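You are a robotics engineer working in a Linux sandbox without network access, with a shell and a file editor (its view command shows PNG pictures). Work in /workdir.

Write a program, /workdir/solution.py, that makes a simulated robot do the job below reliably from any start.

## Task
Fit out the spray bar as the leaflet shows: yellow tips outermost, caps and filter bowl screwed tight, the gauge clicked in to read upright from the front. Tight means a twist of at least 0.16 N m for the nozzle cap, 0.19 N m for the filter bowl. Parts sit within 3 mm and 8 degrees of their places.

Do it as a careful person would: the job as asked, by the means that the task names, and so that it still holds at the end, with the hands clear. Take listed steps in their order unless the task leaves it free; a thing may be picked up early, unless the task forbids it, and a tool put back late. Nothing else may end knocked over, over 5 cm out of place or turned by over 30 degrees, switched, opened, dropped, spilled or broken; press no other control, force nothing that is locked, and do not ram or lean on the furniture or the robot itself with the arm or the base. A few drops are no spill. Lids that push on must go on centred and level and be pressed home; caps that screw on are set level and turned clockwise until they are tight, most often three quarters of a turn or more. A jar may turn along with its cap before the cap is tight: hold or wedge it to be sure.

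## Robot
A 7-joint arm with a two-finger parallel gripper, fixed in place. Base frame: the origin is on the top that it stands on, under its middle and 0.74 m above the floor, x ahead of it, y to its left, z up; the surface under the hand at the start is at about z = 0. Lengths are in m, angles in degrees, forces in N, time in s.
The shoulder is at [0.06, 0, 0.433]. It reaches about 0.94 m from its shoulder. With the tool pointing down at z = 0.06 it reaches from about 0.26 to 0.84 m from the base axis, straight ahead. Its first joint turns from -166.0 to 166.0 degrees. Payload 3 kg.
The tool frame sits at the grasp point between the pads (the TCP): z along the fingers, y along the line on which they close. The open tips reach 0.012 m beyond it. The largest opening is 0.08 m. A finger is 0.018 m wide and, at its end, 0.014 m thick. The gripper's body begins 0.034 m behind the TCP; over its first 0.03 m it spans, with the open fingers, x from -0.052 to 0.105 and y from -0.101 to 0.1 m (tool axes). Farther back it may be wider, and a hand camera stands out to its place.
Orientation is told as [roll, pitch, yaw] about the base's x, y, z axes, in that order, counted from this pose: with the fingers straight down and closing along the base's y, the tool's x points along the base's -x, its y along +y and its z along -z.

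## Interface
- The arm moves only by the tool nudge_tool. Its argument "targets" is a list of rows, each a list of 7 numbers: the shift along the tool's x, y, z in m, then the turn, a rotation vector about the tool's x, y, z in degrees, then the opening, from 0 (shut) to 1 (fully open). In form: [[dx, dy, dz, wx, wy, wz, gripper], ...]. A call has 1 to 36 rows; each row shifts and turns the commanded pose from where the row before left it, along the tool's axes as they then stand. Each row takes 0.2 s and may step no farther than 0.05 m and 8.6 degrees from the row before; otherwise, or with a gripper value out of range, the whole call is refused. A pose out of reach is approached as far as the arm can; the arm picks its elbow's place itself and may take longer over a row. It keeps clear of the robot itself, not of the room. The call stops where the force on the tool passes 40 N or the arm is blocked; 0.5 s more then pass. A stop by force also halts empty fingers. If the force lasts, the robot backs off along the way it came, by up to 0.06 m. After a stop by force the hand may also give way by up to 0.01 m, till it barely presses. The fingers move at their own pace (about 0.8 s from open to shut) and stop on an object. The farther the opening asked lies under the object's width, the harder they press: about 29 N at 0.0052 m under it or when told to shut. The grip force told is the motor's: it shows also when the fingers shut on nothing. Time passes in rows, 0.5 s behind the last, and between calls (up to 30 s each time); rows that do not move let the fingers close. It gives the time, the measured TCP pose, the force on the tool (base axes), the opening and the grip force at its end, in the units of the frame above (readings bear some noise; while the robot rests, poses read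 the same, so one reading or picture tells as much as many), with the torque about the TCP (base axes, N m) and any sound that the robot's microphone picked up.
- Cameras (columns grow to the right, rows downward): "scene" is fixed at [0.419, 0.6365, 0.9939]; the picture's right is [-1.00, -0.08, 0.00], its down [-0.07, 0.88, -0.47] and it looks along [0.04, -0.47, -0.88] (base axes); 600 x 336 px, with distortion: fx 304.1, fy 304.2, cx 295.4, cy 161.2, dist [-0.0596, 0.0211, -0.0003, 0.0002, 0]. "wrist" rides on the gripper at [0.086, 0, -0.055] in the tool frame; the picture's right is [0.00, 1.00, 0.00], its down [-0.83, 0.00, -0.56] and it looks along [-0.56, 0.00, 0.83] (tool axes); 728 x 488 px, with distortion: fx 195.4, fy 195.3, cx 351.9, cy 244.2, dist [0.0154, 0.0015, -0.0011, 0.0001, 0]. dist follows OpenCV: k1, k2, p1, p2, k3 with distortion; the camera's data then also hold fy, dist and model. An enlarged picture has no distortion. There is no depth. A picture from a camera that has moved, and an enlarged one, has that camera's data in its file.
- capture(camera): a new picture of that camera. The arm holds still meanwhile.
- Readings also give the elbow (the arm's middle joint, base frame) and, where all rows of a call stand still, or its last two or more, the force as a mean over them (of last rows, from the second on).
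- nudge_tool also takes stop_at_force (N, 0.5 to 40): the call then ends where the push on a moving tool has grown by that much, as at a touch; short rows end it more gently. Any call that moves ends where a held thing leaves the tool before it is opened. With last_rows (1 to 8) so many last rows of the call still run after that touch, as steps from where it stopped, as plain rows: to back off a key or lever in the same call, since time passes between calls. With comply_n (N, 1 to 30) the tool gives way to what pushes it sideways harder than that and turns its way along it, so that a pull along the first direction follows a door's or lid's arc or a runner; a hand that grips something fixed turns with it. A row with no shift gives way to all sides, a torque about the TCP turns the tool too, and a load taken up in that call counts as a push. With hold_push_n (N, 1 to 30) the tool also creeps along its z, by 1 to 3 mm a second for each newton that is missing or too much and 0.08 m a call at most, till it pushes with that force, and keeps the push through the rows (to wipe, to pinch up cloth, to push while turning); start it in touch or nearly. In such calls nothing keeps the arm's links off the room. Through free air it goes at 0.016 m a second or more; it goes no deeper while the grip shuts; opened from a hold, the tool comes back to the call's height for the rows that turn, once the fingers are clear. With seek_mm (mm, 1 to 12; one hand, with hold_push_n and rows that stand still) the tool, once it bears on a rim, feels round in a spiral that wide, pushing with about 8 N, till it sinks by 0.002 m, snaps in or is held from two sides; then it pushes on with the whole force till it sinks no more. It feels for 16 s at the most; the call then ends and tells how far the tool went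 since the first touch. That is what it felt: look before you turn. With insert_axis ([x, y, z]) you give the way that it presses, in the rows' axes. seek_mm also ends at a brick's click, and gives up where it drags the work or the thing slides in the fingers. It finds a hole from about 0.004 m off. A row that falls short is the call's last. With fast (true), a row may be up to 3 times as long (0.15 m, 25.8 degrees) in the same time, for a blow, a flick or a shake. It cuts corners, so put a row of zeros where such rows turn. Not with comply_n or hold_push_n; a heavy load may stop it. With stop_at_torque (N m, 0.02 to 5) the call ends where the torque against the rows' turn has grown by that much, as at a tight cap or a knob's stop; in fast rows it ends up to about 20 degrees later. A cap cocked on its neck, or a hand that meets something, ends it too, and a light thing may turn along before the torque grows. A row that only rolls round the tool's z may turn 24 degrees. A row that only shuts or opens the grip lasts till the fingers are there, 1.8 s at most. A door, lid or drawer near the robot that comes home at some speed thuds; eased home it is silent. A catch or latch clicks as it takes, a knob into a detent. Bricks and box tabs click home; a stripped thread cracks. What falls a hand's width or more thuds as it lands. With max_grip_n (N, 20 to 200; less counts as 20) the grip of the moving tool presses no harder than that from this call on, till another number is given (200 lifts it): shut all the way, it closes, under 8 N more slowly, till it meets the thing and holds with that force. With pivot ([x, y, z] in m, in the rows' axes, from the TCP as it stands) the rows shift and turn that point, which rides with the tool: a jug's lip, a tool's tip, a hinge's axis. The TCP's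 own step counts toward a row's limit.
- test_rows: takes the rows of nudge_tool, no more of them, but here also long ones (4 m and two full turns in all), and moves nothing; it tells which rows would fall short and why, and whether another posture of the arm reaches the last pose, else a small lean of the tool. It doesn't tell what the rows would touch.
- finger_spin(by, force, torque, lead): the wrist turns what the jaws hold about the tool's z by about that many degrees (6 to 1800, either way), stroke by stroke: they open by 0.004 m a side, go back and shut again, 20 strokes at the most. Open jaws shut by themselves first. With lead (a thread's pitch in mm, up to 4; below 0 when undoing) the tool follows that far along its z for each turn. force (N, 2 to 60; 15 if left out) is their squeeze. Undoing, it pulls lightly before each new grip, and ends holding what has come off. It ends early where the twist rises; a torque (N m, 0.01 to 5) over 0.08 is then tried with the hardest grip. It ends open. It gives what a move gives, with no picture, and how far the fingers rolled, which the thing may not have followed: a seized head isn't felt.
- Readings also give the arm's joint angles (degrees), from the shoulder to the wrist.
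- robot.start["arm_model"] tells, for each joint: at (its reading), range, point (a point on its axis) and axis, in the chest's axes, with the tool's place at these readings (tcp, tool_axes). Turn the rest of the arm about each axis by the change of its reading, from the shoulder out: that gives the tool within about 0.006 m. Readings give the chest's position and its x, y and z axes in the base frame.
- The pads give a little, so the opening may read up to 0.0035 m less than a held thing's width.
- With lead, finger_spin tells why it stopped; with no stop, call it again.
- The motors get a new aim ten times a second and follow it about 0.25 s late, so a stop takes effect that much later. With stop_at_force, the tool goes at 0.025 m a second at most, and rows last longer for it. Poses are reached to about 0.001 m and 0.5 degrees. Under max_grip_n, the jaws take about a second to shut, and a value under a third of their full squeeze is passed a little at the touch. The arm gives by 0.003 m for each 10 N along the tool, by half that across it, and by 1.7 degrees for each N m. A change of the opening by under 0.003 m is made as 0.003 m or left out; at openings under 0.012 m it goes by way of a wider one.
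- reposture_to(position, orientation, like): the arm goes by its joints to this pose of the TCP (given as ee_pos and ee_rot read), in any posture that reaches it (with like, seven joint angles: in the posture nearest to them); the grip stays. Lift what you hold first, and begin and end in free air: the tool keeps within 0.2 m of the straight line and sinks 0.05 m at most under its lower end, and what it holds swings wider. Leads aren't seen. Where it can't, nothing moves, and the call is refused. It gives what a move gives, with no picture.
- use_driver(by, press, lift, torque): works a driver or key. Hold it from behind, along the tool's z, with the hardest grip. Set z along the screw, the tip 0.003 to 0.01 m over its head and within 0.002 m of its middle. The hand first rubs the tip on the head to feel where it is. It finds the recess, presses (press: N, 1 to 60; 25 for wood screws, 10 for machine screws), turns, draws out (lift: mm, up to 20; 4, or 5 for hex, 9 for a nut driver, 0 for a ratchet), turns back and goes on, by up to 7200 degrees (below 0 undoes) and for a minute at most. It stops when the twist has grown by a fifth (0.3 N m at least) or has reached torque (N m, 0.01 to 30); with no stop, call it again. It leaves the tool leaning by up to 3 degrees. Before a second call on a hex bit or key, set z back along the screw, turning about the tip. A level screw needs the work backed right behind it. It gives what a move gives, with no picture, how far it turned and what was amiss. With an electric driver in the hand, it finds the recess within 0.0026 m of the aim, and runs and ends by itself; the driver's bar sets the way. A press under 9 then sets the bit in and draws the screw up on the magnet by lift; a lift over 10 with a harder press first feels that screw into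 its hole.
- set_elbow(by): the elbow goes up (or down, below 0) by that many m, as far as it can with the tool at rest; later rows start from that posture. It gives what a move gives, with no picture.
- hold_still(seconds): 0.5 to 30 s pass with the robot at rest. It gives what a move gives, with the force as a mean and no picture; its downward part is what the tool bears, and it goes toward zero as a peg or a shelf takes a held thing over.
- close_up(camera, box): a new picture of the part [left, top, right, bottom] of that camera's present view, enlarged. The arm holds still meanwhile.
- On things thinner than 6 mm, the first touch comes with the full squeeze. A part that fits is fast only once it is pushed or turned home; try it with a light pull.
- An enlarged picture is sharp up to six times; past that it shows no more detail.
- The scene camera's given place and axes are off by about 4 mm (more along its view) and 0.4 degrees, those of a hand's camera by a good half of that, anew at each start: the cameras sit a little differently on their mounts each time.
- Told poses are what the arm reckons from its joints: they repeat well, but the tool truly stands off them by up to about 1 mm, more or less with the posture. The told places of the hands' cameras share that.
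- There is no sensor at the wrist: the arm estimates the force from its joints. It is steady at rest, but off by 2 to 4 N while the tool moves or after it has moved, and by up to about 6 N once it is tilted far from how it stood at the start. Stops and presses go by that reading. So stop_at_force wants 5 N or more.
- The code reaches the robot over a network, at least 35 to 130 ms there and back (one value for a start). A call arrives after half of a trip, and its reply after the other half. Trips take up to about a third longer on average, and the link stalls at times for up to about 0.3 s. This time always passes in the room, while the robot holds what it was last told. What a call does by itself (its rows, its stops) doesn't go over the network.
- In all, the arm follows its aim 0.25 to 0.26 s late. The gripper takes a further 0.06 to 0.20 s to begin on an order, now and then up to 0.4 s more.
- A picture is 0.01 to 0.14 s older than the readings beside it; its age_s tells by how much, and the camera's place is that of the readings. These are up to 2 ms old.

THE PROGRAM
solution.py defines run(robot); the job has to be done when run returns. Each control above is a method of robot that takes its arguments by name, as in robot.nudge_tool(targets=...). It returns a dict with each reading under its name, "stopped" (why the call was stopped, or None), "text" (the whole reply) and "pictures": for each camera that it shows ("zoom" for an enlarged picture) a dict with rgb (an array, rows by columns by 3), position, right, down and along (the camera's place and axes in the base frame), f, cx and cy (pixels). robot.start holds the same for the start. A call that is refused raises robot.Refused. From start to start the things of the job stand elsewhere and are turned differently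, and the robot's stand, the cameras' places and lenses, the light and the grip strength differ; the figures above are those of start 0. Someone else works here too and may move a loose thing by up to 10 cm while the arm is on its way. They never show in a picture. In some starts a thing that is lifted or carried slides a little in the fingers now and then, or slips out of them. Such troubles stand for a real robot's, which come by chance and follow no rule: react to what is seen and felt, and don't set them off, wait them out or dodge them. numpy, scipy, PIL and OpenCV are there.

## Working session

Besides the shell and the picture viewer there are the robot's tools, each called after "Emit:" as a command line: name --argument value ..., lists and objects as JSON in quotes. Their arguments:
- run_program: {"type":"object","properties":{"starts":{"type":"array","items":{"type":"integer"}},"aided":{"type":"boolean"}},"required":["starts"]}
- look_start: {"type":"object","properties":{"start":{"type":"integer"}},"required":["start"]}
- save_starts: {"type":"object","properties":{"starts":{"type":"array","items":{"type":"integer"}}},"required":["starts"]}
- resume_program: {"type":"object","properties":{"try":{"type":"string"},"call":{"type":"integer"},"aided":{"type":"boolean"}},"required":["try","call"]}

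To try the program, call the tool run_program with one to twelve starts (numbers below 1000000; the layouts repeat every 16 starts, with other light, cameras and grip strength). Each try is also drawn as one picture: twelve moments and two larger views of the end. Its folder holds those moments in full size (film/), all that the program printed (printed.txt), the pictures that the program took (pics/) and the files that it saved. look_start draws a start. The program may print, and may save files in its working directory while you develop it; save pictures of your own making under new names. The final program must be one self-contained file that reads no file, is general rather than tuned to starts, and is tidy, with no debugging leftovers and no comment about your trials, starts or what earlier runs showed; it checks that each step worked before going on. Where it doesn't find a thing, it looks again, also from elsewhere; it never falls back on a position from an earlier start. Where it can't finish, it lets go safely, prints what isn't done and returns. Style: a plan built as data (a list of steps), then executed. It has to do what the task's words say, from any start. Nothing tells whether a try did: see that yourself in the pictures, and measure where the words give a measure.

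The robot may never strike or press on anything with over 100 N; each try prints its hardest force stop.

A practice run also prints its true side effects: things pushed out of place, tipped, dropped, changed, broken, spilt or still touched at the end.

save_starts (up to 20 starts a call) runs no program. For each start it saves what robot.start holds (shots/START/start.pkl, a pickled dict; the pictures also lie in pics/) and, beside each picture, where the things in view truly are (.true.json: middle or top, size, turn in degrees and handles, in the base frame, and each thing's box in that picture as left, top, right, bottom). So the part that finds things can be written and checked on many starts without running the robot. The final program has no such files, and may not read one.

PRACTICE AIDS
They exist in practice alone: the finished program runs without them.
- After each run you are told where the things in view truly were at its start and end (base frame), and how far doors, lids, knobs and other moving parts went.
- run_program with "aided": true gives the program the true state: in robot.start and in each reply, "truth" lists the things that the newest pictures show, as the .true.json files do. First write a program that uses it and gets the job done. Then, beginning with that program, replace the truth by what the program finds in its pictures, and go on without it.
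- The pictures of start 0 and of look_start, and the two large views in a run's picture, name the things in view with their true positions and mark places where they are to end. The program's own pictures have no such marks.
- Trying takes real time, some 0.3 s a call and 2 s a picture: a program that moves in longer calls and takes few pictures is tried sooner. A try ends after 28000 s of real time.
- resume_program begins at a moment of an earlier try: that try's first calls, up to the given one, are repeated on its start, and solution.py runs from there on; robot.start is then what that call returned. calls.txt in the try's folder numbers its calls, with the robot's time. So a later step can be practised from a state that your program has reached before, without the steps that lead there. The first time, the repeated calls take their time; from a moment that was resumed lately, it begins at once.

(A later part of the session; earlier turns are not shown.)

```bash
cd /workdir && cat src/d_arm.py src/e_plan.py
```

```text
# ---------------------------------------------------------------- the arm

class Kinematics:
    """The arm's model, for many postures at once."""

    def __init__(self, start):
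        model = start['arm_model']
        chest = Frame(np.array(start['chest position']), np.array(start['chest axes']).T)
        self.rest = np.array(model['at'])
        self.low, self.high = np.array(model['range']).T
        self.points, self.hinges = chest.outer(model['point']), unit(np.array(model['axis']) @ chest.axes.T)
        self.tool = chest @ Frame(np.array(model['tcp']), Rotation.from_matrix(np.array(model['tool_axes']).T).as_matrix())
        self.shoulder = self.points[1]

    def forward(self, postures):
        """TCP, tool axes, and a point and the axis of each joint."""
        rotation, shift = np.tile(np.eye(3), (len(postures), 1, 1)), np.zeros((len(postures), 3))
        points, hinges = [], []
        for point, hinge, angle in zip(self.points, self.hinges, (postures - self.rest).T):
            points.append(rotation @ point + shift)
            hinges.append(rotation @ hinge)
            rotation = rotation @ turn(angle[:, None] * hinge)
            shift = points[-1] - rotation @ point
        return rotation @ self.tool.origin + shift, rotation @ self.tool.axes, np.stack(points, 1), np.stack(hinges, 1)

    def inverse(self, origins, axes, postures, margin=3.):
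        """Postures near the given ones that reach the poses, and which of them do."""
        for _ in range(30):
            tcp, now, points, hinges = self.forward(postures)
            twist = Rotation.from_matrix(axes @ now.transpose(0, 2, 1)).as_rotvec()
            error = np.hstack([origins - tcp, 0.3 * twist])
            slopes = np.concatenate([np.cross(hinges, tcp[:, None] - points), 0.3 * hinges], 2)
            for _ in range(2):
                normal = slopes.transpose(0, 2, 1) @ slopes + 2e-4 * np.eye(6)
                step = np.degrees(slopes @ np.linalg.solve(normal, error[..., None]))[..., 0]
                stuck = ((postures <= self.low + margin) & (step < 0)) | ((postures >= self.high - margin) & (step > 0))
                slopes = slopes * ~stuck[..., None]
            step *= np.minimum(1, 20 / (np.abs(step).max(1, keepdims=True) + 1e-9))
            postures = np.clip(postures + step, self.low + margin, self.high - margin)
        return postures, np.linalg.norm(error, axis=1) < 3e-4

    def seeds(self, origins, axes):
        """First guesses for each pose: the plain posture, and the wrist swung to either side."""
        azimuth = bearing(origins - self.shoulder)
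        heading = bearing(axes[:, :, 1]) - 90
        guesses = []
        for swing in ((0, 0, 0, 0), (-28, 9, -95, 77), (28, -9, 95, -77), (25, -39, -55, 45), (-25, 39, 55, -45)):
            roll = (azimuth - heading + swing[3] + 225) % 360 - 225
            guesses.append(np.stack([azimuth + swing[0], 30 + 0 * roll, swing[1] + 0 * roll, 135 + 0 * roll,
                                     swing[2] + 0 * roll, 15 + 0 * roll, roll], 1))
        return np.clip(np.stack(guesses, 1), self.low, self.high)

    def link_clearance(self, postures, obstacles):
        """How far the links from the elbow to the flange stay from the obstacles."""
        tcp, axes, points, _ = self.forward(postures)
        elbow, wrist, pointing = points[:, 3], points[:, 4], axes[:, :, 2]
        balls = [(elbow + (wrist - elbow) * share, radius)
                 for share, radius in ((0, 0.09), (0.25, 0.08), (0.5, 0.08), (0.75, 0.085), (1, 0.075))]
        balls += [(tcp - pointing * back, radius) for back, radius in ((0.13, 0.047), (0.17, 0.05), (0.21, 0.055), (0.25, 0.05))]
        centres = np.stack([centre for centre, _ in balls], 1)
        return (clearance(centres, obstacles) - [radius for _, radius in balls]).min(1)


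class Arm:
    """Moves the tool and takes pictures. The rows of a move add up on the commanded pose, which aim follows."""

    def __init__(self, robot):
        self.robot, self.model = robot, Kinematics(robot.start)
        self.heard, self.lost_hold = '', False
        self.read(robot.start)
        self.aim, self.opening = self.tool, min(self.gap, 0.08)
        self.lens = robot.start['pictures']['wrist']
        self.told_mount = self.mount = self.tool.inverse() @ self.told_camera(self.lens)

    def read(self, reply):
        self.reply = reply
        axes = Rotation.from_euler('xyz', reply['ee_rot'], degrees=True).as_matrix() @ TOOL_DOWN
        self.tool = Frame(np.array(reply['ee_pos']), axes)
        self.posture, self.gap = np.array(reply['joint angles']), reply['finger_gap']
        self.heard += str(reply.get('heard') or '')
        self.lost_hold |= 'left the tool' in str(reply['stopped'])
        return reply['stopped']

    def call(self, control, **arguments):
        """Runs a control that leaves the tool wherever it ends."""
        stopped = self.read(getattr(self.robot, control)(**arguments))
        self.aim = self.tool
        return stopped

    def move(self, goal, step=0.03, opening=None, rest=0, **options):
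        """Moves the tool along a straight line. Gives the reason if it was stopped."""
        if opening is not None:
            self.opening = opening
        shift = goal.origin - self.aim.origin
        twist = Rotation.from_matrix(self.aim.axes.T @ goal.axes).as_rotvec(degrees=True)
        count = int(max(1, np.ceil(np.linalg.norm(shift) / step), np.ceil(np.linalg.norm(twist) / 6)))
        grip = float(np.clip(self.opening / 0.08, 0, 1))
        rows = [[*(shift / count @ self.aim.axes @ turn(twist * k / count)).tolist(), *(twist / count).tolist(), grip]
                for k in range(count)] + [[0.] * 6 + [grip]] * rest
        for first in range(0, len(rows), 36):
            stopped = self.read(self.robot.nudge_tool(targets=rows[first:first + 36], **options))
            if stopped:
                self.aim = self.tool
                return stopped
        strayed = np.linalg.norm(self.tool.origin - goal.origin) > 1.3 * MM
        self.aim = self.tool if strayed else goal
        return None

    def reach(self, goal, step=0.03):
        """A move through free air that has to arrive."""
        for _ in range(3):
            stopped = self.move(goal, step)
            if stopped and 'left the tool' not in stopped:
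                raise Trouble(f'the arm was stopped ({stopped})')
            if self.aim is goal:
                return
        if np.linalg.norm(self.tool.origin - goal.origin) > 3 * MM:
            raise Trouble('the arm fell short')

    def set_opening(self, opening, **options):
        self.move(self.aim, opening=opening, **options)

    def swing(self, goal, posture):
        """Goes to a pose by the joints."""
        angles = Rotation.from_matrix(goal.axes @ TOOL_DOWN).as_euler('xyz', degrees=True)
        try:
            stopped = self.call('reposture_to', position=goal.origin.tolist(), orientation=angles.tolist(),
                                like=posture.tolist())
        except self.robot.Refused as refusal:
            raise Trouble(f'the arm refused a move ({refusal})') from None
        if stopped or np.linalg.norm(self.tool.origin - goal.origin) > 5 * MM:
            raise Trouble(f'the arm did not arrive ({stopped})')
        self.aim = goal

    @staticmethod
    def told_camera(picture):
        axes = np.stack([picture['right'], picture['down'], picture['along']], 1)
        return Frame(np.array(picture['position']), Rotation.from_matrix(axes).as_matrix())

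    def picture(self, point=None, width=None):
        """The wrist camera's whole picture, or one enlarged to show that width around a point."""
        self.read(self.robot.hold_still(seconds=0.5))
        if point is None:
            return self.robot.capture(camera='wrist')['pictures']['wrist']
        whole = View(self.lens, self.tool @ self.mount)
        zoom = np.clip(whole.size[1] / (width * whole.pixels_per_metre(point)), 1.2, 6)
        half = whole.size / zoom / 2
        middle = np.clip(whole.project(point), half, whole.size - half)
        box = [int(edge) for edge in (*(middle - half), *(middle + half))]
        return self.robot.close_up(camera='wrist', box=box)['pictures']['zoom']

    def blockers(self, tool):
        return [Box(tool @ box.frame, box.low, box.high) for box in finger_boxes(self.gap) + HAND_BODY[:1]]

    def look(self, point=None, width=None):
        picture = self.picture(point, width)
        tool = self.told_camera(picture) @ self.told_mount.inverse()
        view = View(picture, tool @ self.mount, self.blockers(tool))
        view.tool = tool
        return view

    def calibrate(self, pictures, views):
        """Finds the camera's true place from pictures of the open fingers, and corrects the views taken so far."""
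        mount, quality = fit_mount(pictures, self.told_mount)
        if quality < 0.5:
            raise Trouble('the fingers were not seen clearly')
        self.mount = mount
        for view in views:
            view.camera = view.tool @ mount



# ---------------------------------------------------------------- planning

HEADINGS, LEANS = np.arange(0, 360, 10), np.arange(-90, 71, 10)
TRAVEL_LAYER = Box(BASE, (-2, -2, -1), (2, 2, 0.048))


def hand_points(gap, pitch):
    """Points on the hand's body and on its fingers, in the tool frame."""
    return (np.vstack([box.skin(pitch) for box in HAND_BODY]),
            np.vstack([box.skin(pitch / 2) for box in finger_boxes(gap)]))


def room(origins, axes, points, obstacles):
    """For each pose of the tool: how far the points that ride with it stay from the obstacles."""
    nearest, span = np.full(len(origins), 0.05), np.linalg.norm(points, axis=1).max()
    placed = points @ axes.transpose(0, 2, 1) + origins[:, None]
    for obstacle in obstacles:
        near = (obstacle.distance(origins) < span + nearest) & (nearest > 0)
        if near.any():
            nearest[near] = np.minimum(nearest[near], obstacle.distance(placed[near]).min(1))
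    return nearest


def pad_reach(direction):
    """How far a pad reaches from its middle along a direction of the tool frame."""
    return 0.009 * np.abs(direction[..., 0]) + 0.0086 * np.abs(direction[..., 2])


def grasp_frame(kind, pose, axes):
    """The tool's frame for holding a part with given tool axes, with the pads clear of the bench."""
    middle = pose.at(max(kind.grip, kind.lowest + pad_reach(pose.axis @ axes)))
    middle[2] = max(middle[2], 0.0012 + pad_reach(axes[2]))
    return Frame(middle - axes @ PAD_MIDDLE, axes)


def between_pads(held):
    """The pose, in the tool frame, into which the closing fingers bring a part."""
    return Pose(held.foot * (1, 0, 1), unit(held.axis * (1, 0, 1)))


def upright_lean(held):
    """The tool's lean at which a held part stands upright."""
    return np.degrees(np.arctan2(-held.axis[0], -held.axis[2]))


def upright_axes(held, heading):
    """Tool axes near a heading with which a held part stands upright."""
    axes = tool_axes(heading, upright_lean(held))
    return turn(np.degrees(np.cross(axes @ held.axis, UP))) @ axes


@dataclass
class Way:
    """How the hand gets to a goal: it hovers in a posture, goes straight to a point over the goal, then down."""
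    goal: Frame
    lift: np.ndarray
    hover: np.ndarray
    posture: np.ndarray
    cost: float
    index: int

    @property
    def heading(self):
        return bearing(self.goal.axes[:, 1]) - 90


class Planner:
    def __init__(self, arm, bench):
        self.arm, self.bench, self.model = arm, bench, arm.model

    def clearances(self, origins, axes, lifts, hovers, gap, obstacles, load=None):
        """The least room that the hand, and its load above the goal, have along each way."""
        body, fingers = hand_points(gap, 0.014)
        least = np.full(len(origins), 0.05)
        for shift, loaded in ((0 * lifts, False), (lifts, False), *((lifts + (hovers - lifts) * k / 4, True) for k in range(1, 5))):
            free = least > 0
            if free.any():
                at, turned = (origins + shift)[free], axes[free]
                riders = np.vstack([fingers, load]) if loaded and load is not None else fingers
                least[free] = np.minimum(least[free], np.minimum(room(at, turned, body, [self.bench.top] + obstacles),
                                                                 room(at, turned, riders, obstacles)))
        return least

    def posture_costs(self, postures):
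        margin = np.minimum(postures - self.model.low, self.model.high - postures)
        stretched = np.maximum(62 - postures[:, 3], 0)
        return (np.maximum(14 - margin, 0) ** 2).sum(1) / 100 + (stretched / 14) ** 2 + np.abs(postures[:, [2, 4]]).sum(1) / 200

    def ways(self, goals, lift, rise, gap, obstacles, load=None, peek=0.):
        """The free ways to the goals, best first. The hand hovers by rise over a goal and by peek beyond it,
        or back along the fingers, and comes down the last stretch by lift."""
        options = []
        for index, goal in enumerate(goals):
            back = -goal.axes[:, 2]
            options.append((index, UP * rise + np.cross(goal.axes[:, 1], UP) * peek))
            if 0.4 < back[2] < 0.99 and not peek:
                options.append((index, UP * lift + back * (rise - lift) / back[2]))
        indices, hovers = (np.array(column) for column in zip(*options))
        origins, axes = np.array([goal.origin for goal in goals])[indices], np.array([goal.axes for goal in goals])[indices]
        lifts = UP * lift + 0 * hovers
        spare = self.clearances(origins, axes, lifts, hovers, gap, obstacles, load)
        rows = np.flatnonzero(spare > 0.0015)
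        if not len(rows):
            return []
        seeds = self.model.seeds(origins[rows], axes[rows])
        rows, postures = np.repeat(rows, seeds.shape[1]), seeds.reshape(-1, 7)
        costs = np.zeros(len(rows))
        for shift in (0 * hovers, hovers):
            postures, reached = self.model.inverse((origins + shift)[rows], axes[rows], postures)
            links = self.model.link_clearance(postures, [self.bench.top] + obstacles)
            keep = reached & (links > 0.003) & (postures[:, 3] > 36)
            costs = np.maximum(costs, self.posture_costs(postures) + np.maximum(1 - links / 0.03, 0))
            rows, postures, costs = rows[keep], postures[keep], costs[keep]
            if not len(rows):
                return []
        aside = np.abs((bearing(axes[rows, :, 1]) - bearing(origins[rows] - self.model.shoulder) + 90) % 360 - 180)
        costs += 3 * np.maximum(1 - spare[rows] / 0.012, 0) ** 2 + aside / 500 + np.hypot(*hovers[rows, :2].T)
        found = {}
        for k in np.argsort(costs):
            row = rows[k]
            found.setdefault(indices[row], Way(goals[indices[row]], lifts[row], hovers[row], postures[k], costs[k], indices[row]))
        return list(found.values())

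    def grasps(self, thing):
        """The ways to take hold of a loose part."""
        kind, pose = thing.kind, thing.pose
        if not pose.is_lying:
            turns = lattice(HEADINGS, np.arange(-60, 41, 10))
        else:
            turns = lattice(bearing(pose.axis) + np.array([0, 180]), np.arange(-60, 41, 4))
        goals = [grasp_frame(kind, pose, tool_axes(*angles)) for angles in turns]
        body, _ = hand_points(0, 0.014)
        goals = [goal for goal in goals if thing.solid.distance(goal.outer(body)).min() > 0.003]
        top = thing.solid.skin(1)[:, 2].max()
        rise = max(0.084, top + 0.035) - np.median([goal.origin[2] for goal in goals])
        rise = max(rise, 0.072 - min(pose.foot[2], 0.015))
        lift = 0.024 if kind is GAUGE else 0.01 if kind is SEAL else 0.004
        return self.ways(goals, lift, rise, opening_for(kind), self.bench.obstacles(pose))

    def placings(self, kind, socket, goals, load=None, peek=0.):
        """The ways to bring a part to its socket with the tool at one of the goals."""
        way_in = kind.entry - kind.seat
        return self.ways(goals, way_in + 0.004, way_in + 0.016, opening_for(kind),
                         self.bench.obstacles(self.bench.socket(socket)), load, peek)

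    def free_spots(self, kind, near):
        """Places on the bench where a part can stand and be taken from straight above, the handiest first."""
        spots = patch(np.arange(-0.3, 0.8, 0.02), np.arange(-0.7, 0.7, 0.02))
        reach = np.linalg.norm((spots - self.model.shoulder)[:, :2], axis=1)
        spots = spots[self.bench.holds(spots[:, :2], 0.08) & (reach > 0.31) & (reach < 0.66)]
        obstacles = self.bench.obstacles()
        low = clearance(spots + UP * 0.01, obstacles) - kind.shape.radius
        high = clearance(spots + UP * 0.09, [*self.bench.leaflet, *self.bench.walls(), *ROBOT_BODY])
        costs = np.linalg.norm(spots - near, axis=1) + 8 * np.maximum(0.08 - low, 0) + 4 * np.maximum(0.16 - high, 0)
        chosen = []
        for spot in spots[np.argsort(costs)][np.sort(costs) < 1.2]:
            if len(chosen) < 8 and all(np.linalg.norm(spot - other) > 0.06 for other in chosen):
                chosen.append(spot)
        return chosen

    def route(self, posture, load=None):
        """Postures that lead from the arm's to the given one on free straight lines of the joints."""
        points = np.vstack([*hand_points(self.arm.gap, 0.03), *([] if load is None else [load])])
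        obstacles = self.bench.obstacles()

        def spare(postures):
            tcp, axes, _, _ = self.model.forward(postures)
            return tcp, np.minimum(room(tcp, axes, points, obstacles + [TRAVEL_LAYER]),
                                   self.model.link_clearance(postures, obstacles + [self.bench.top]))

        ends = np.array([self.arm.posture, posture])
        end_points, end_room = spare(ends)

        def is_free(postures):
            tcp, free = spare(postures)
            needed = (end_room - 0.003 + 0.15 * np.linalg.norm(tcp[:, None] - end_points, axis=2)).min(1)
            return free > np.minimum(needed, 0.02)

        nodes = self.waypoints(ends)
        nodes = np.vstack([ends, nodes[is_free(nodes)]])
        steps = np.abs(nodes[:, None] - nodes) * (1, 1.5, 1, 1.5, 0.5, 0.5, 0.2)
        lengths, checked = np.linalg.norm(steps, axis=2) + 15, set()
        while True:
            total, before = dijkstra(lengths, indices=1, return_predecessors=True)
            if np.isinf(total[0]):
                raise Trouble('the arm has no free route')
            path = [0]
            while path[-1] != 1:
                path.append(before[path[-1]])
            for a, b in set(zip(path, path[1:])) - checked:
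                count = int(np.abs(nodes[a] - nodes[b]).max() / 2) + 3
                if not is_free(np.linspace(nodes[a], nodes[b], count)).all():
                    lengths[a, b] = lengths[b, a] = np.inf
                    break
                checked.add((a, b))
            else:
                return nodes[path[1:]]

    def waypoints(self, ends):
        """Postures above two given ones and between them."""
        tcp, axes, _, _ = self.model.forward(ends)
        raised = [self.model.inverse(tcp + UP * rise, axes, ends) for rise in (0.025, 0.06, 0.12, 0.2)]
        high = self.model.seeds(tcp, axes)[:, 0] * (1, 0, 0, 0, 0, 0, 1) + (0, -12, 0, 132, 0, 56, 0)
        blends = [np.linspace(*(ends + (high - ends) * share), 4) for share in (0.06, 0.12, 0.2, 0.35, 0.6, 1)]
        return np.vstack([postures[reached] for postures, reached in raised] + blends)


def opening_for(kind):
    return 2 * kind.shape.radius + 0.011
```

```bash
cd /workdir && cat src/f_work.py
```

```text
# ---------------------------------------------------------------- the work

PLAN = [
    (STRAINER, 'port 1'), (SEAL, 'port 1'), (YELLOW_TIP, 'port 1'), (CAP, 'port 1'),
    (STRAINER, 'port 2'), (STRAINER, 'port 3'), (STRAINER, 'port 4'),
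    (SEAL, 'port 2'), (SEAL, 'port 3'), (SEAL, 'port 4'),
    (BLUE_TIP, 'port 2'), (BLUE_TIP, 'port 3'), (YELLOW_TIP, 'port 4'),
    (CAP, 'port 2'), (CAP, 'port 3'), (CAP, 'port 4'),
    (ELEMENT, 'neck'), (BOWL, 'neck'), (GAUGE, 'coupler'),
]
ARM_GIVE = 0.0003     # m for each N along the tool
FINGER_TIPS = 0.012   # m beyond the TCP
THREAD_LEAD = 3       # mm for each turn
NEEDLE_AT_REST = 220  # its bearing in the bar's frame when the dial reads upright from the front


@dataclass
class Load:
    """The part in the hand, with its pose in the tool frame."""
    kind: Kind
    held: Pose
    needle: np.ndarray = None

    @property
    def points(self):
        return Thing(self.kind, self.held).solid.skin(0.01)


class Fitter:
    def __init__(self, robot):
        self.arm = Arm(robot)
        self.bench = self.planner = self.load = None
        self.failed = []

    # ---- moving and looking

    def travel(self, goal, posture):
        route = self.planner.route(posture, self.load.points if self.load else None)
        tcp, axes, _, _ = self.arm.model.forward(route)
        for frame, via in zip([*map(Frame, tcp[:-1], axes[:-1]), goal], route):
            self.arm.swing(frame, via)
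            self.check_grip()

    @contextmanager
    def visit(self, way):
        """Goes to the top of a way, and back there afterwards from wherever on it the hand is."""
        self.travel(way.goal.shifted(way.hover), way.posture)
        try:
            yield
        finally:
            self.withdraw(way)

    def withdraw(self, way):
        """Goes back up a way. A part that holds fast is let go."""
        arm = self.arm
        rise = way.goal.origin[2] + way.lift[2] - arm.aim.origin[2]
        if rise > 0:
            lifted = arm.aim.shifted(UP * rise)
            if self.load and arm.move(lifted, 0.005, stop_at_force=18):
                self.let_go()
            arm.reach(lifted, 0.008)
        share = (way.goal.origin[2] + way.hover[2] - arm.aim.origin[2]) / (way.hover[2] - way.lift[2])
        if share > 0.05:
            arm.reach(arm.aim.shifted((way.hover - way.lift) * share), 0.02)

    def lookout(self, azimuth, reach, height):
        """A frame of the tool that looks down on the bench, with its posture (None if out of reach)."""
        model = self.arm.model
        frame = Frame(model.shoulder * (1, 1, 0) + level(azimuth) * reach + UP * height, tool_axes(azimuth, -15))
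        origins, axes = frame.origin[None], frame.axes[None]
        postures, reached = model.inverse(origins, axes, model.seeds(origins, axes)[:, 0])
        return frame, postures[0] if reached[0] else None

    def survey(self):
        """Calibrates the camera on the fingers, finds the fixed things, then the sockets and the parts."""
        arm = self.arm
        arm.set_opening(0.08)
        views, fingers = [], []
        for azimuths in ((-60, 0, 60), (30, -30, -90, 90)):
            for azimuth in azimuths:
                arm.swing(*self.lookout(azimuth, 0.36, 0.36))
                fingers.append(arm.picture(arm.tool.origin, 0.085))
                views.append(arm.look())
            try:
                arm.calibrate(fingers, views)
                self.bench = Bench(views)
                break
            except Trouble as trouble:
                last = trouble
        else:
            raise last
        self.planner = Planner(arm, self.bench)
        sightings = []
        for along in sorted((-0.15, 0.17, 0.5), key=lambda u: -bearing(self.bench.bar.outer([u, 0, 0]))):
            self.look_at(self.bench.bar.outer([along, 0, 0]))
            sightings += self.sight_sockets()
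        self.bench.align_bar(sightings)

    def sight_sockets(self):
        """The places of the nearby sockets."""
        whole, sightings = View(self.arm.lens, self.arm.tool @ self.arm.mount, self.arm.blockers(self.arm.tool)), []
        for name, (_, _, _, (shape, height)) in SOCKETS.items():
            pose = self.bench.socket(name, height)
            if whole.shows(pose.foot[None], 0.008)[0] and angle_between(whole.camera.origin - pose.foot, UP) < 36:
                view = self.arm.look(pose.foot, 0.05)
                pose, quality = shape.fit(shape.search(pose, view, 0.012)[0], view, (0.003, 0.003, 0.001))
                if quality > 0.7:
                    sightings.append((name, pose.foot))
        return sightings

    def look_at(self, point, height=0.3):
        """Goes to where the camera overlooks a point and notes the parts that it sees."""
        offset = (point - self.arm.model.shoulder) * (1, 1, 0)
        body, fingers = hand_points(0.08, 0.03)
        for back in (0., 0.08, 0.16, 0.24):
            frame, posture = self.lookout(bearing(offset), np.clip(np.linalg.norm(offset) - back, 0.36, 0.66 - back), height)
            if posture is not None and clearance(frame.outer(np.vstack([body, fingers])), self.bench.obstacles()).min() > 0.025:
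                self.travel(frame, posture)
                self.arm.set_opening(0.08)
                self.bench.notice(self.arm.look(), self.arm.look)
                return

    def search(self, kind):
        """Looks all over the bench, from near to far, until a part of that kind turns up."""
        top = self.bench.top
        points = top.frame.outer(patch(*(np.linspace(0.13 - half, half - 0.13, int(half / 0.11)) for half in top.high[:2])))
        for point in sorted(points, key=lambda point: np.linalg.norm(point - self.arm.tool.origin)):
            if any(thing.kind is kind for thing in self.bench.loose):
                return
            self.look_at(point, 0.24)
        if not any(thing.kind is kind for thing in self.bench.loose):
            raise Trouble(f'no {kind.name} was found')

    def look_closely(self, shape, pose, span):
        """An enlarged view of something that should lie within a span of that pose."""
        middle, size = pose.at(shape.height / 2), max(shape.height, 2 * shape.radius)
        view = self.arm.look(middle, size + 0.02 + 2 * span)
        view.blockers += self.bench.screens(view.camera.origin, middle, 0.7 * size + span, pose)
        return view

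    def measure(self, shape, pose, span, turn_doubt=(0, 0, 0)):
        return shape.locate(pose, self.look_closely(shape, pose, span), span, turn_doubt)

    # ---- the part in the hand

    def is_holding(self):
        kind = self.load.kind
        return not self.arm.lost_hold and self.arm.gap > kind.width - (0.0011 if kind.squeeze else 0.004)

    def check_grip(self):
        if self.load and not self.is_holding():
            raise Trouble(f'the {self.load.kind.name} slipped out of the fingers')

    def measure_load(self):
        """Finds out how the part sits in the fingers now."""
        if not self.load:
            raise Trouble('the part did not come with the hand')
        load, shape = self.load, self.load.kind.shape
        view = self.arm.look(load.held.outer(self.arm.tool).at(shape.height / 2), max(shape.height, 2 * shape.radius) + 0.035)
        self.check_grip()
        axes, expected = view.tool.axes, load.held.outer(view.tool)
        pose, quality = shape.fit(expected, view, (0.0002, 0.0002, 0.0002), (0.3, 0.5, 0.3), axes)
        if shape.likeness(pose, view) < 0.6 or np.linalg.norm(pose.foot - expected.foot) > load.kind.play:
            pivot = view.tool.outer(PAD_MIDDLE)
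            turned = [Pose(pivot + rotation @ (expected.foot - pivot), rotation @ expected.axis)
                      for rotation in turn(np.arange(-40, 41, 5)[:, None] * axes[:, 1])]
            start, _ = max((shape.search(pose, view, 0.01, axes.T[[0, 2]]) for pose in turned), key=lambda found: found[1])
            pose, _ = max((pose, quality + 0.05), shape.fit(start, view, (0.002, 0.0003, 0.002), (0.4, 6, 0.4), axes, expected),
                          key=lambda found: found[1])
            if shape.likeness(pose, view) < 0.4:
                raise Trouble(f'the {load.kind.name} was not seen in the fingers')
            load.held = between_pads(pose.inner(view.tool))
        if load.kind is GAUGE:
            load.needle = shape.needle(pose, view) @ axes

    # ---- taking a part

    def choose(self, kind, socket):
        """The best part of a kind and the way to take it."""
        seat = self.bench.socket(socket, kind.seat)
        turns = lattice(HEADINGS, [0] if kind.torque else LEANS)
        onward = np.full(len(turns), np.inf)
        for way in self.planner.placings(kind, socket, [grasp_frame(kind, seat, tool_axes(*angles)) for angles in turns]):
            onward[way.index] = way.cost
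        best = np.inf, None, None
        for thing in sorted((thing for thing in self.bench.loose if thing.kind is kind),
                            key=lambda thing: np.linalg.norm(thing.pose.foot - seat.foot)):
            for way in self.planner.grasps(thing):
                lean = upright_lean(thing.pose.inner(way.goal))
                fitting = np.abs(turns[:, 1] - lean) < (2 if kind.torque else 5.5)
                if kind is GAUGE:
                    fitting &= np.abs((turns[:, 0] - way.heading + 180) % 360 - 180) < 6
                direct = onward[fitting].min(initial=np.inf) + (lean / 30) ** 2
                by_bench = 5 + (max(lean - 22 - kind.slack, -50 - kind.slack - lean, 0) / 6) + (lean / 60) ** 2
                tried = sum(np.linalg.norm(frame.origin - way.goal.origin) < 0.015
                            and angle_between(frame.axes[:, 0], way.goal.axes[:, 0]) < 15 for frame in self.failed)
                best = min(best, (way.cost + min(direct, by_bench) + 3 * tried, thing, way), key=lambda option: option[0])
            if best[0] < 1.5:
                break
        if best[1] is None:
            raise Trouble(f'the hand has no way to the {kind.name}')
        return best[1:]

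    def take(self, thing, way):
        arm, kind = self.arm, thing.kind
        arm.set_opening(opening_for(kind))
        self.failed.append(way.goal)
        with self.visit(way):
            self.bench.notice(arm.look(), arm.look)
            goal = self.aim_at(thing, way, 0.008)
            if self.planner.clearances(*(np.array([value]) for value in (goal.origin, goal.axes, way.lift, way.hover)),
                                       arm.opening, self.bench.obstacles(thing.pose))[0] < 0.001:
                raise Trouble(f'the way to the {kind.name} is not free')
            arm.reach(goal.shifted(way.hover))
            if arm.move(goal.shifted(way.lift), 0.01, stop_at_force=10) or arm.move(goal, 0.004, stop_at_force=10):
                raise Trouble(f'the hand met something on its way to the {kind.name}')
            goal = self.aim_at(thing, way, 0.003)
            if np.linalg.norm(goal.origin - arm.tool.origin) > 0.0012:
                arm.move(goal, 0.004, stop_at_force=10)
            self.close_on(thing)
        self.failed.pop()
        self.measure_load()

    def aim_at(self, thing, way, span):
        """Looks at a part again and gives the frame to grip it in."""
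        kind, shape = thing.kind, thing.shape
        if thing not in self.bench.loose:
            raise Trouble(f'the {kind.name} is no longer where it was')
        view = self.look_closely(shape, thing.pose, span)
        pose, likeness = shape.locate(thing.pose, view, span, (0, 0, 0) if abs(thing.pose.axis[2]) > 0.999 else (2, 2, 4))
        if likeness < 0.5:
            self.bench.loose.remove(thing)
            raise Trouble(f'the {kind.name} is no longer where it was')
        thing.pose, axes = pose, way.goal.axes
        if pose.is_lying:
            axes = turn(UP * ((bearing(pose.axis) - way.heading + 90) % 180 - 90)) @ axes
        return grasp_frame(kind, pose, axes)

    def close_on(self, thing):
        arm, kind = self.arm, thing.kind
        held = thing.pose.inner(arm.tool)
        arm.set_opening(kind.squeeze)
        arm.lost_hold = False
        self.bench.loose.remove(thing)
        self.load = Load(kind, between_pads(held))
        if not self.is_holding() or arm.gap > 2 * kind.shape.radius + 0.002:
            self.let_go()
            raise Trouble(f'the fingers missed the {kind.name}')

    # ---- putting it down on the bench

    def set_down(self):
        """Stands the part on a free spot, or lays it there if the hand cannot lean that far."""
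        arm, load, kind = self.arm, self.load, self.load.kind
        lean = upright_lean(load.held)
        leans = [lean - np.sign(lean) * tilt for tilt in (0, kind.slack / 2, kind.slack, 90, 80, 100, 110)]
        for lean in [lean for lean in leans if -62 < lean < 40]:
            for spot in self.planner.free_spots(kind, arm.tool.origin):
                goals = [self.resting_frame(tool_axes(heading, lean), spot) for heading in HEADINGS]
                ways = self.planner.ways(goals, 0.006, 0.072, opening_for(kind), self.bench.obstacles(), load.points)
                if ways and ways[0].cost < 4:
                    return self.lower(ways[0], spot)
        raise Trouble(f'there is no room to put the {kind.name} down')

    def resting_frame(self, axes, spot):
        """The tool's frame with which the part in it just touches the bench at a spot."""
        shape, pose = self.load.kind.shape, self.load.held.outer(Frame(np.zeros(3), axes))
        sink = pose.foot[2] + (shape.z * pose.axis[2] - shape.r * np.hypot(*pose.axis[:2])).min()
        lowest_pad = (axes @ PAD_MIDDLE)[2] - pad_reach(axes[2])
        return Frame(spot - np.r_[pose.at(shape.height / 2)[:2], min(sink, lowest_pad - 0.001)], axes)

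    def lower(self, way, spot):
        arm = self.arm
        with self.visit(way):
            self.measure_load()
            goal = self.resting_frame(way.goal.axes, spot)
            if not arm.move(goal.shifted(way.lift), 0.01, stop_at_force=10):
                arm.move(goal.shifted(UP * -0.001), 0.002, stop_at_force=6)
            self.let_go()
        self.bench.notice(arm.look(), arm.look)

    def let_go(self):
        self.arm.set_opening(opening_for(self.load.kind))
        self.load = None

    # ---- putting it on the bar

    def way_to_socket(self, socket):
        """The way to the socket for the part as it is held, or None."""
        load, kind = self.load, self.load.kind
        if kind.torque and abs(upright_lean(load.held)) > 3:
            return None
        seat = self.bench.socket(socket, kind.seat)
        goals = [self.seating_frame(heading, seat) for heading in (HEADINGS[:1] if kind is GAUGE else HEADINGS)]
        ways = self.planner.placings(kind, socket, goals, load.points, self.peek(goals[0], socket)) \
            or self.planner.placings(kind, socket, goals, load.points)
        return ways[0] if ways else None

    def peek(self, goal, socket):
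        """How far the part has to hover beyond its socket for the camera to see what it goes onto."""
        kind, (shape, height) = self.load.kind, self.load.kind.guide
        shown = shape.z[1:][shape.coloured]
        guide = Cylinder(self.bench.socket(socket, height + shown.min()), shape.radius, np.ptp(shown)).skin(1)
        for peek in np.arange(0, 0.05, 0.005):
            hover = goal.shifted(UP * (kind.entry - kind.seat + 0.016) + np.cross(goal.axes[:, 1], UP) * peek)
            rays = np.linspace(self.arm.mount.origin, hover.inner(guide), 40).reshape(-1, 3)
            if Thing(kind, self.load.held).solid.distance(rays).min() > 0:
                break
        return peek

    def seating_frame(self, heading, seat):
        """The tool's frame with which the part in it has the pose of the seat."""
        load = self.load
        axes = upright_axes(load.held, heading)
        if load.kind is GAUGE:
            axes = turn(UP * (bearing(self.bench.bar.axes[:, 0]) + NEEDLE_AT_REST - bearing(axes @ load.needle))) @ axes
        return Frame(seat.foot - axes @ load.held.foot, axes)

    def find_seat(self, kind, socket):
        """Where the part's foot belongs, by a look at what it goes onto."""
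        shape, height = kind.guide
        expected = self.bench.socket(socket, height)
        pose, likeness = self.measure(shape, expected, 0.003)
        if likeness < 0.5 or np.linalg.norm(pose.foot - expected.foot) > 0.004:
            pose = expected
        return Pose(pose.foot + UP * (kind.seat - height), UP)

    def put(self, socket, way):
        arm, kind = self.arm, self.load.kind
        with self.visit(way):
            self.measure_load()
            seat = self.find_seat(kind, socket)
            goal = self.seating_frame(way.heading, seat)
            if angle_between(goal.axes[:, 2], way.goal.axes[:, 2]) > (3 if kind.torque else 6):
                raise Trouble(f'the {kind.name} has turned in the fingers')
            arm.reach(goal.shifted(way.lift), 0.008)
            self.check_grip()
            arm.heard = ''
            if not self.seat(goal):
                raise Trouble(f'the {kind.name} does not go into place')
            if kind.torque:
                self.screw(kind)
            self.let_go()
        if kind is GAUGE and 'snap' not in arm.heard:
            self.press_home(seat, way)
        self.check_seat(kind, socket, seat)

    def check_seat(self, kind, socket, seat):
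        """Looks at a part that was put on. One that isn't in its place counts as loose again."""
        pose, likeness = self.measure(kind.fitted, seat, 0.003, (3, 3, 0))
        off = pose.foot - seat.foot
        if likeness < 0.5 or angle_between(pose.axis, UP) > 8 or np.hypot(*off[:2]) > 0.005 or abs(off[2]) > 0.003:
            self.bench.loose += [Thing(kind, pose, socket)] * (likeness >= 0.5)
            raise Trouble(f'the {kind.name} is not in its place')
        self.bench.fitted.append(Thing(kind, self.bench.socket(socket, kind.seat), socket))

    def press_home(self, seat, way):
        """Presses the gauge in with the fingertips on its rim."""
        arm = self.arm
        over = Frame(seat.at(GAUGE.shape.height + FINGER_TIPS), tool_axes(way.heading))
        arm.reach(over.shifted(UP * 0.02))
        arm.set_opening(0.034)
        arm.move(over.shifted(UP * -0.012), 0.003, stop_at_force=34)
        arm.reach(over.shifted(UP * 0.02))
        arm.set_opening(opening_for(GAUGE))

    def seat(self, goal):
        """Pushes the part down into its place, or onto its thread. Tells whether it got there."""
        arm, kind, held = self.arm, self.load.kind, self.load.held
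        pads_below_foot = max(0., (held.foot - PAD_MIDDLE) @ held.axis + pad_reach(held.axis))
        deepest = goal.origin[2] - 0.001 - ARM_GIVE * kind.push
        for _ in range(4):
            before = arm.tool.origin[2]
            arm.move(Frame(np.r_[arm.aim.origin[:2], deepest], goal.axes), 0.003, stop_at_force=kind.push)
            if arm.tool.origin[2] - goal.origin[2] < pads_below_foot + (0.012 if kind.torque else 0.002):
                return True
            if before - arm.tool.origin[2] < 0.0005:
                break
        return False

    def screw(self, kind):
        """Turns a part until the twist is reached twice over, the second time without its turning on."""
        for _ in range(6):
            stopped = self.arm.call('finger_spin', by=1440, force=15, torque=kind.torque, lead=THREAD_LEAD)
            if stopped and 'twist' in stopped and self.arm.reply['fingers rolled'] < 10:
                return True
        return False

    # ---- one step of the plan

    def fit(self, kind, socket):
        trouble = Trouble(f'the {kind.name} could not be gripped the right way')
        for _ in range(16):
            try:
                if not self.load:
                    self.search(kind)
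                    self.take(*self.choose(kind, socket))
                way = self.way_to_socket(socket)
                if way:
                    return self.put(socket, way)
                self.set_down()
            except Trouble as latest:
                trouble = latest
                self.recover()
        raise trouble

    def recover(self):
        """Lets things come to rest and, with an empty hand, looks at what lies under it."""
        self.arm.call('hold_still', seconds=2.)
        if self.load and not self.is_holding():
            self.load = None
        if not self.load:
            self.look_at(self.arm.tool.origin, 0.22)

    def retire(self):
        """Puts down whatever the hand still holds and takes the hand up, clear of the bench."""
        with suppress(Trouble):
            if self.load and self.is_holding():
                self.set_down()
            self.load = None
            if self.planner:
                self.travel(*self.lookout(bearing(self.arm.tool.origin), 0.36, 0.36))


def run(robot):
    fitter, done = Fitter(robot), 0
    try:
        fitter.survey()
        for kind, socket in PLAN:
            fitter.fit(kind, socket)
            done += 1
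    except Trouble as trouble:
        print(f'Stopped because {trouble}. Not done:', ', '.join(f'{kind.name} on {socket}' for kind, socket in PLAN[done:]))
    fitter.retire()
```

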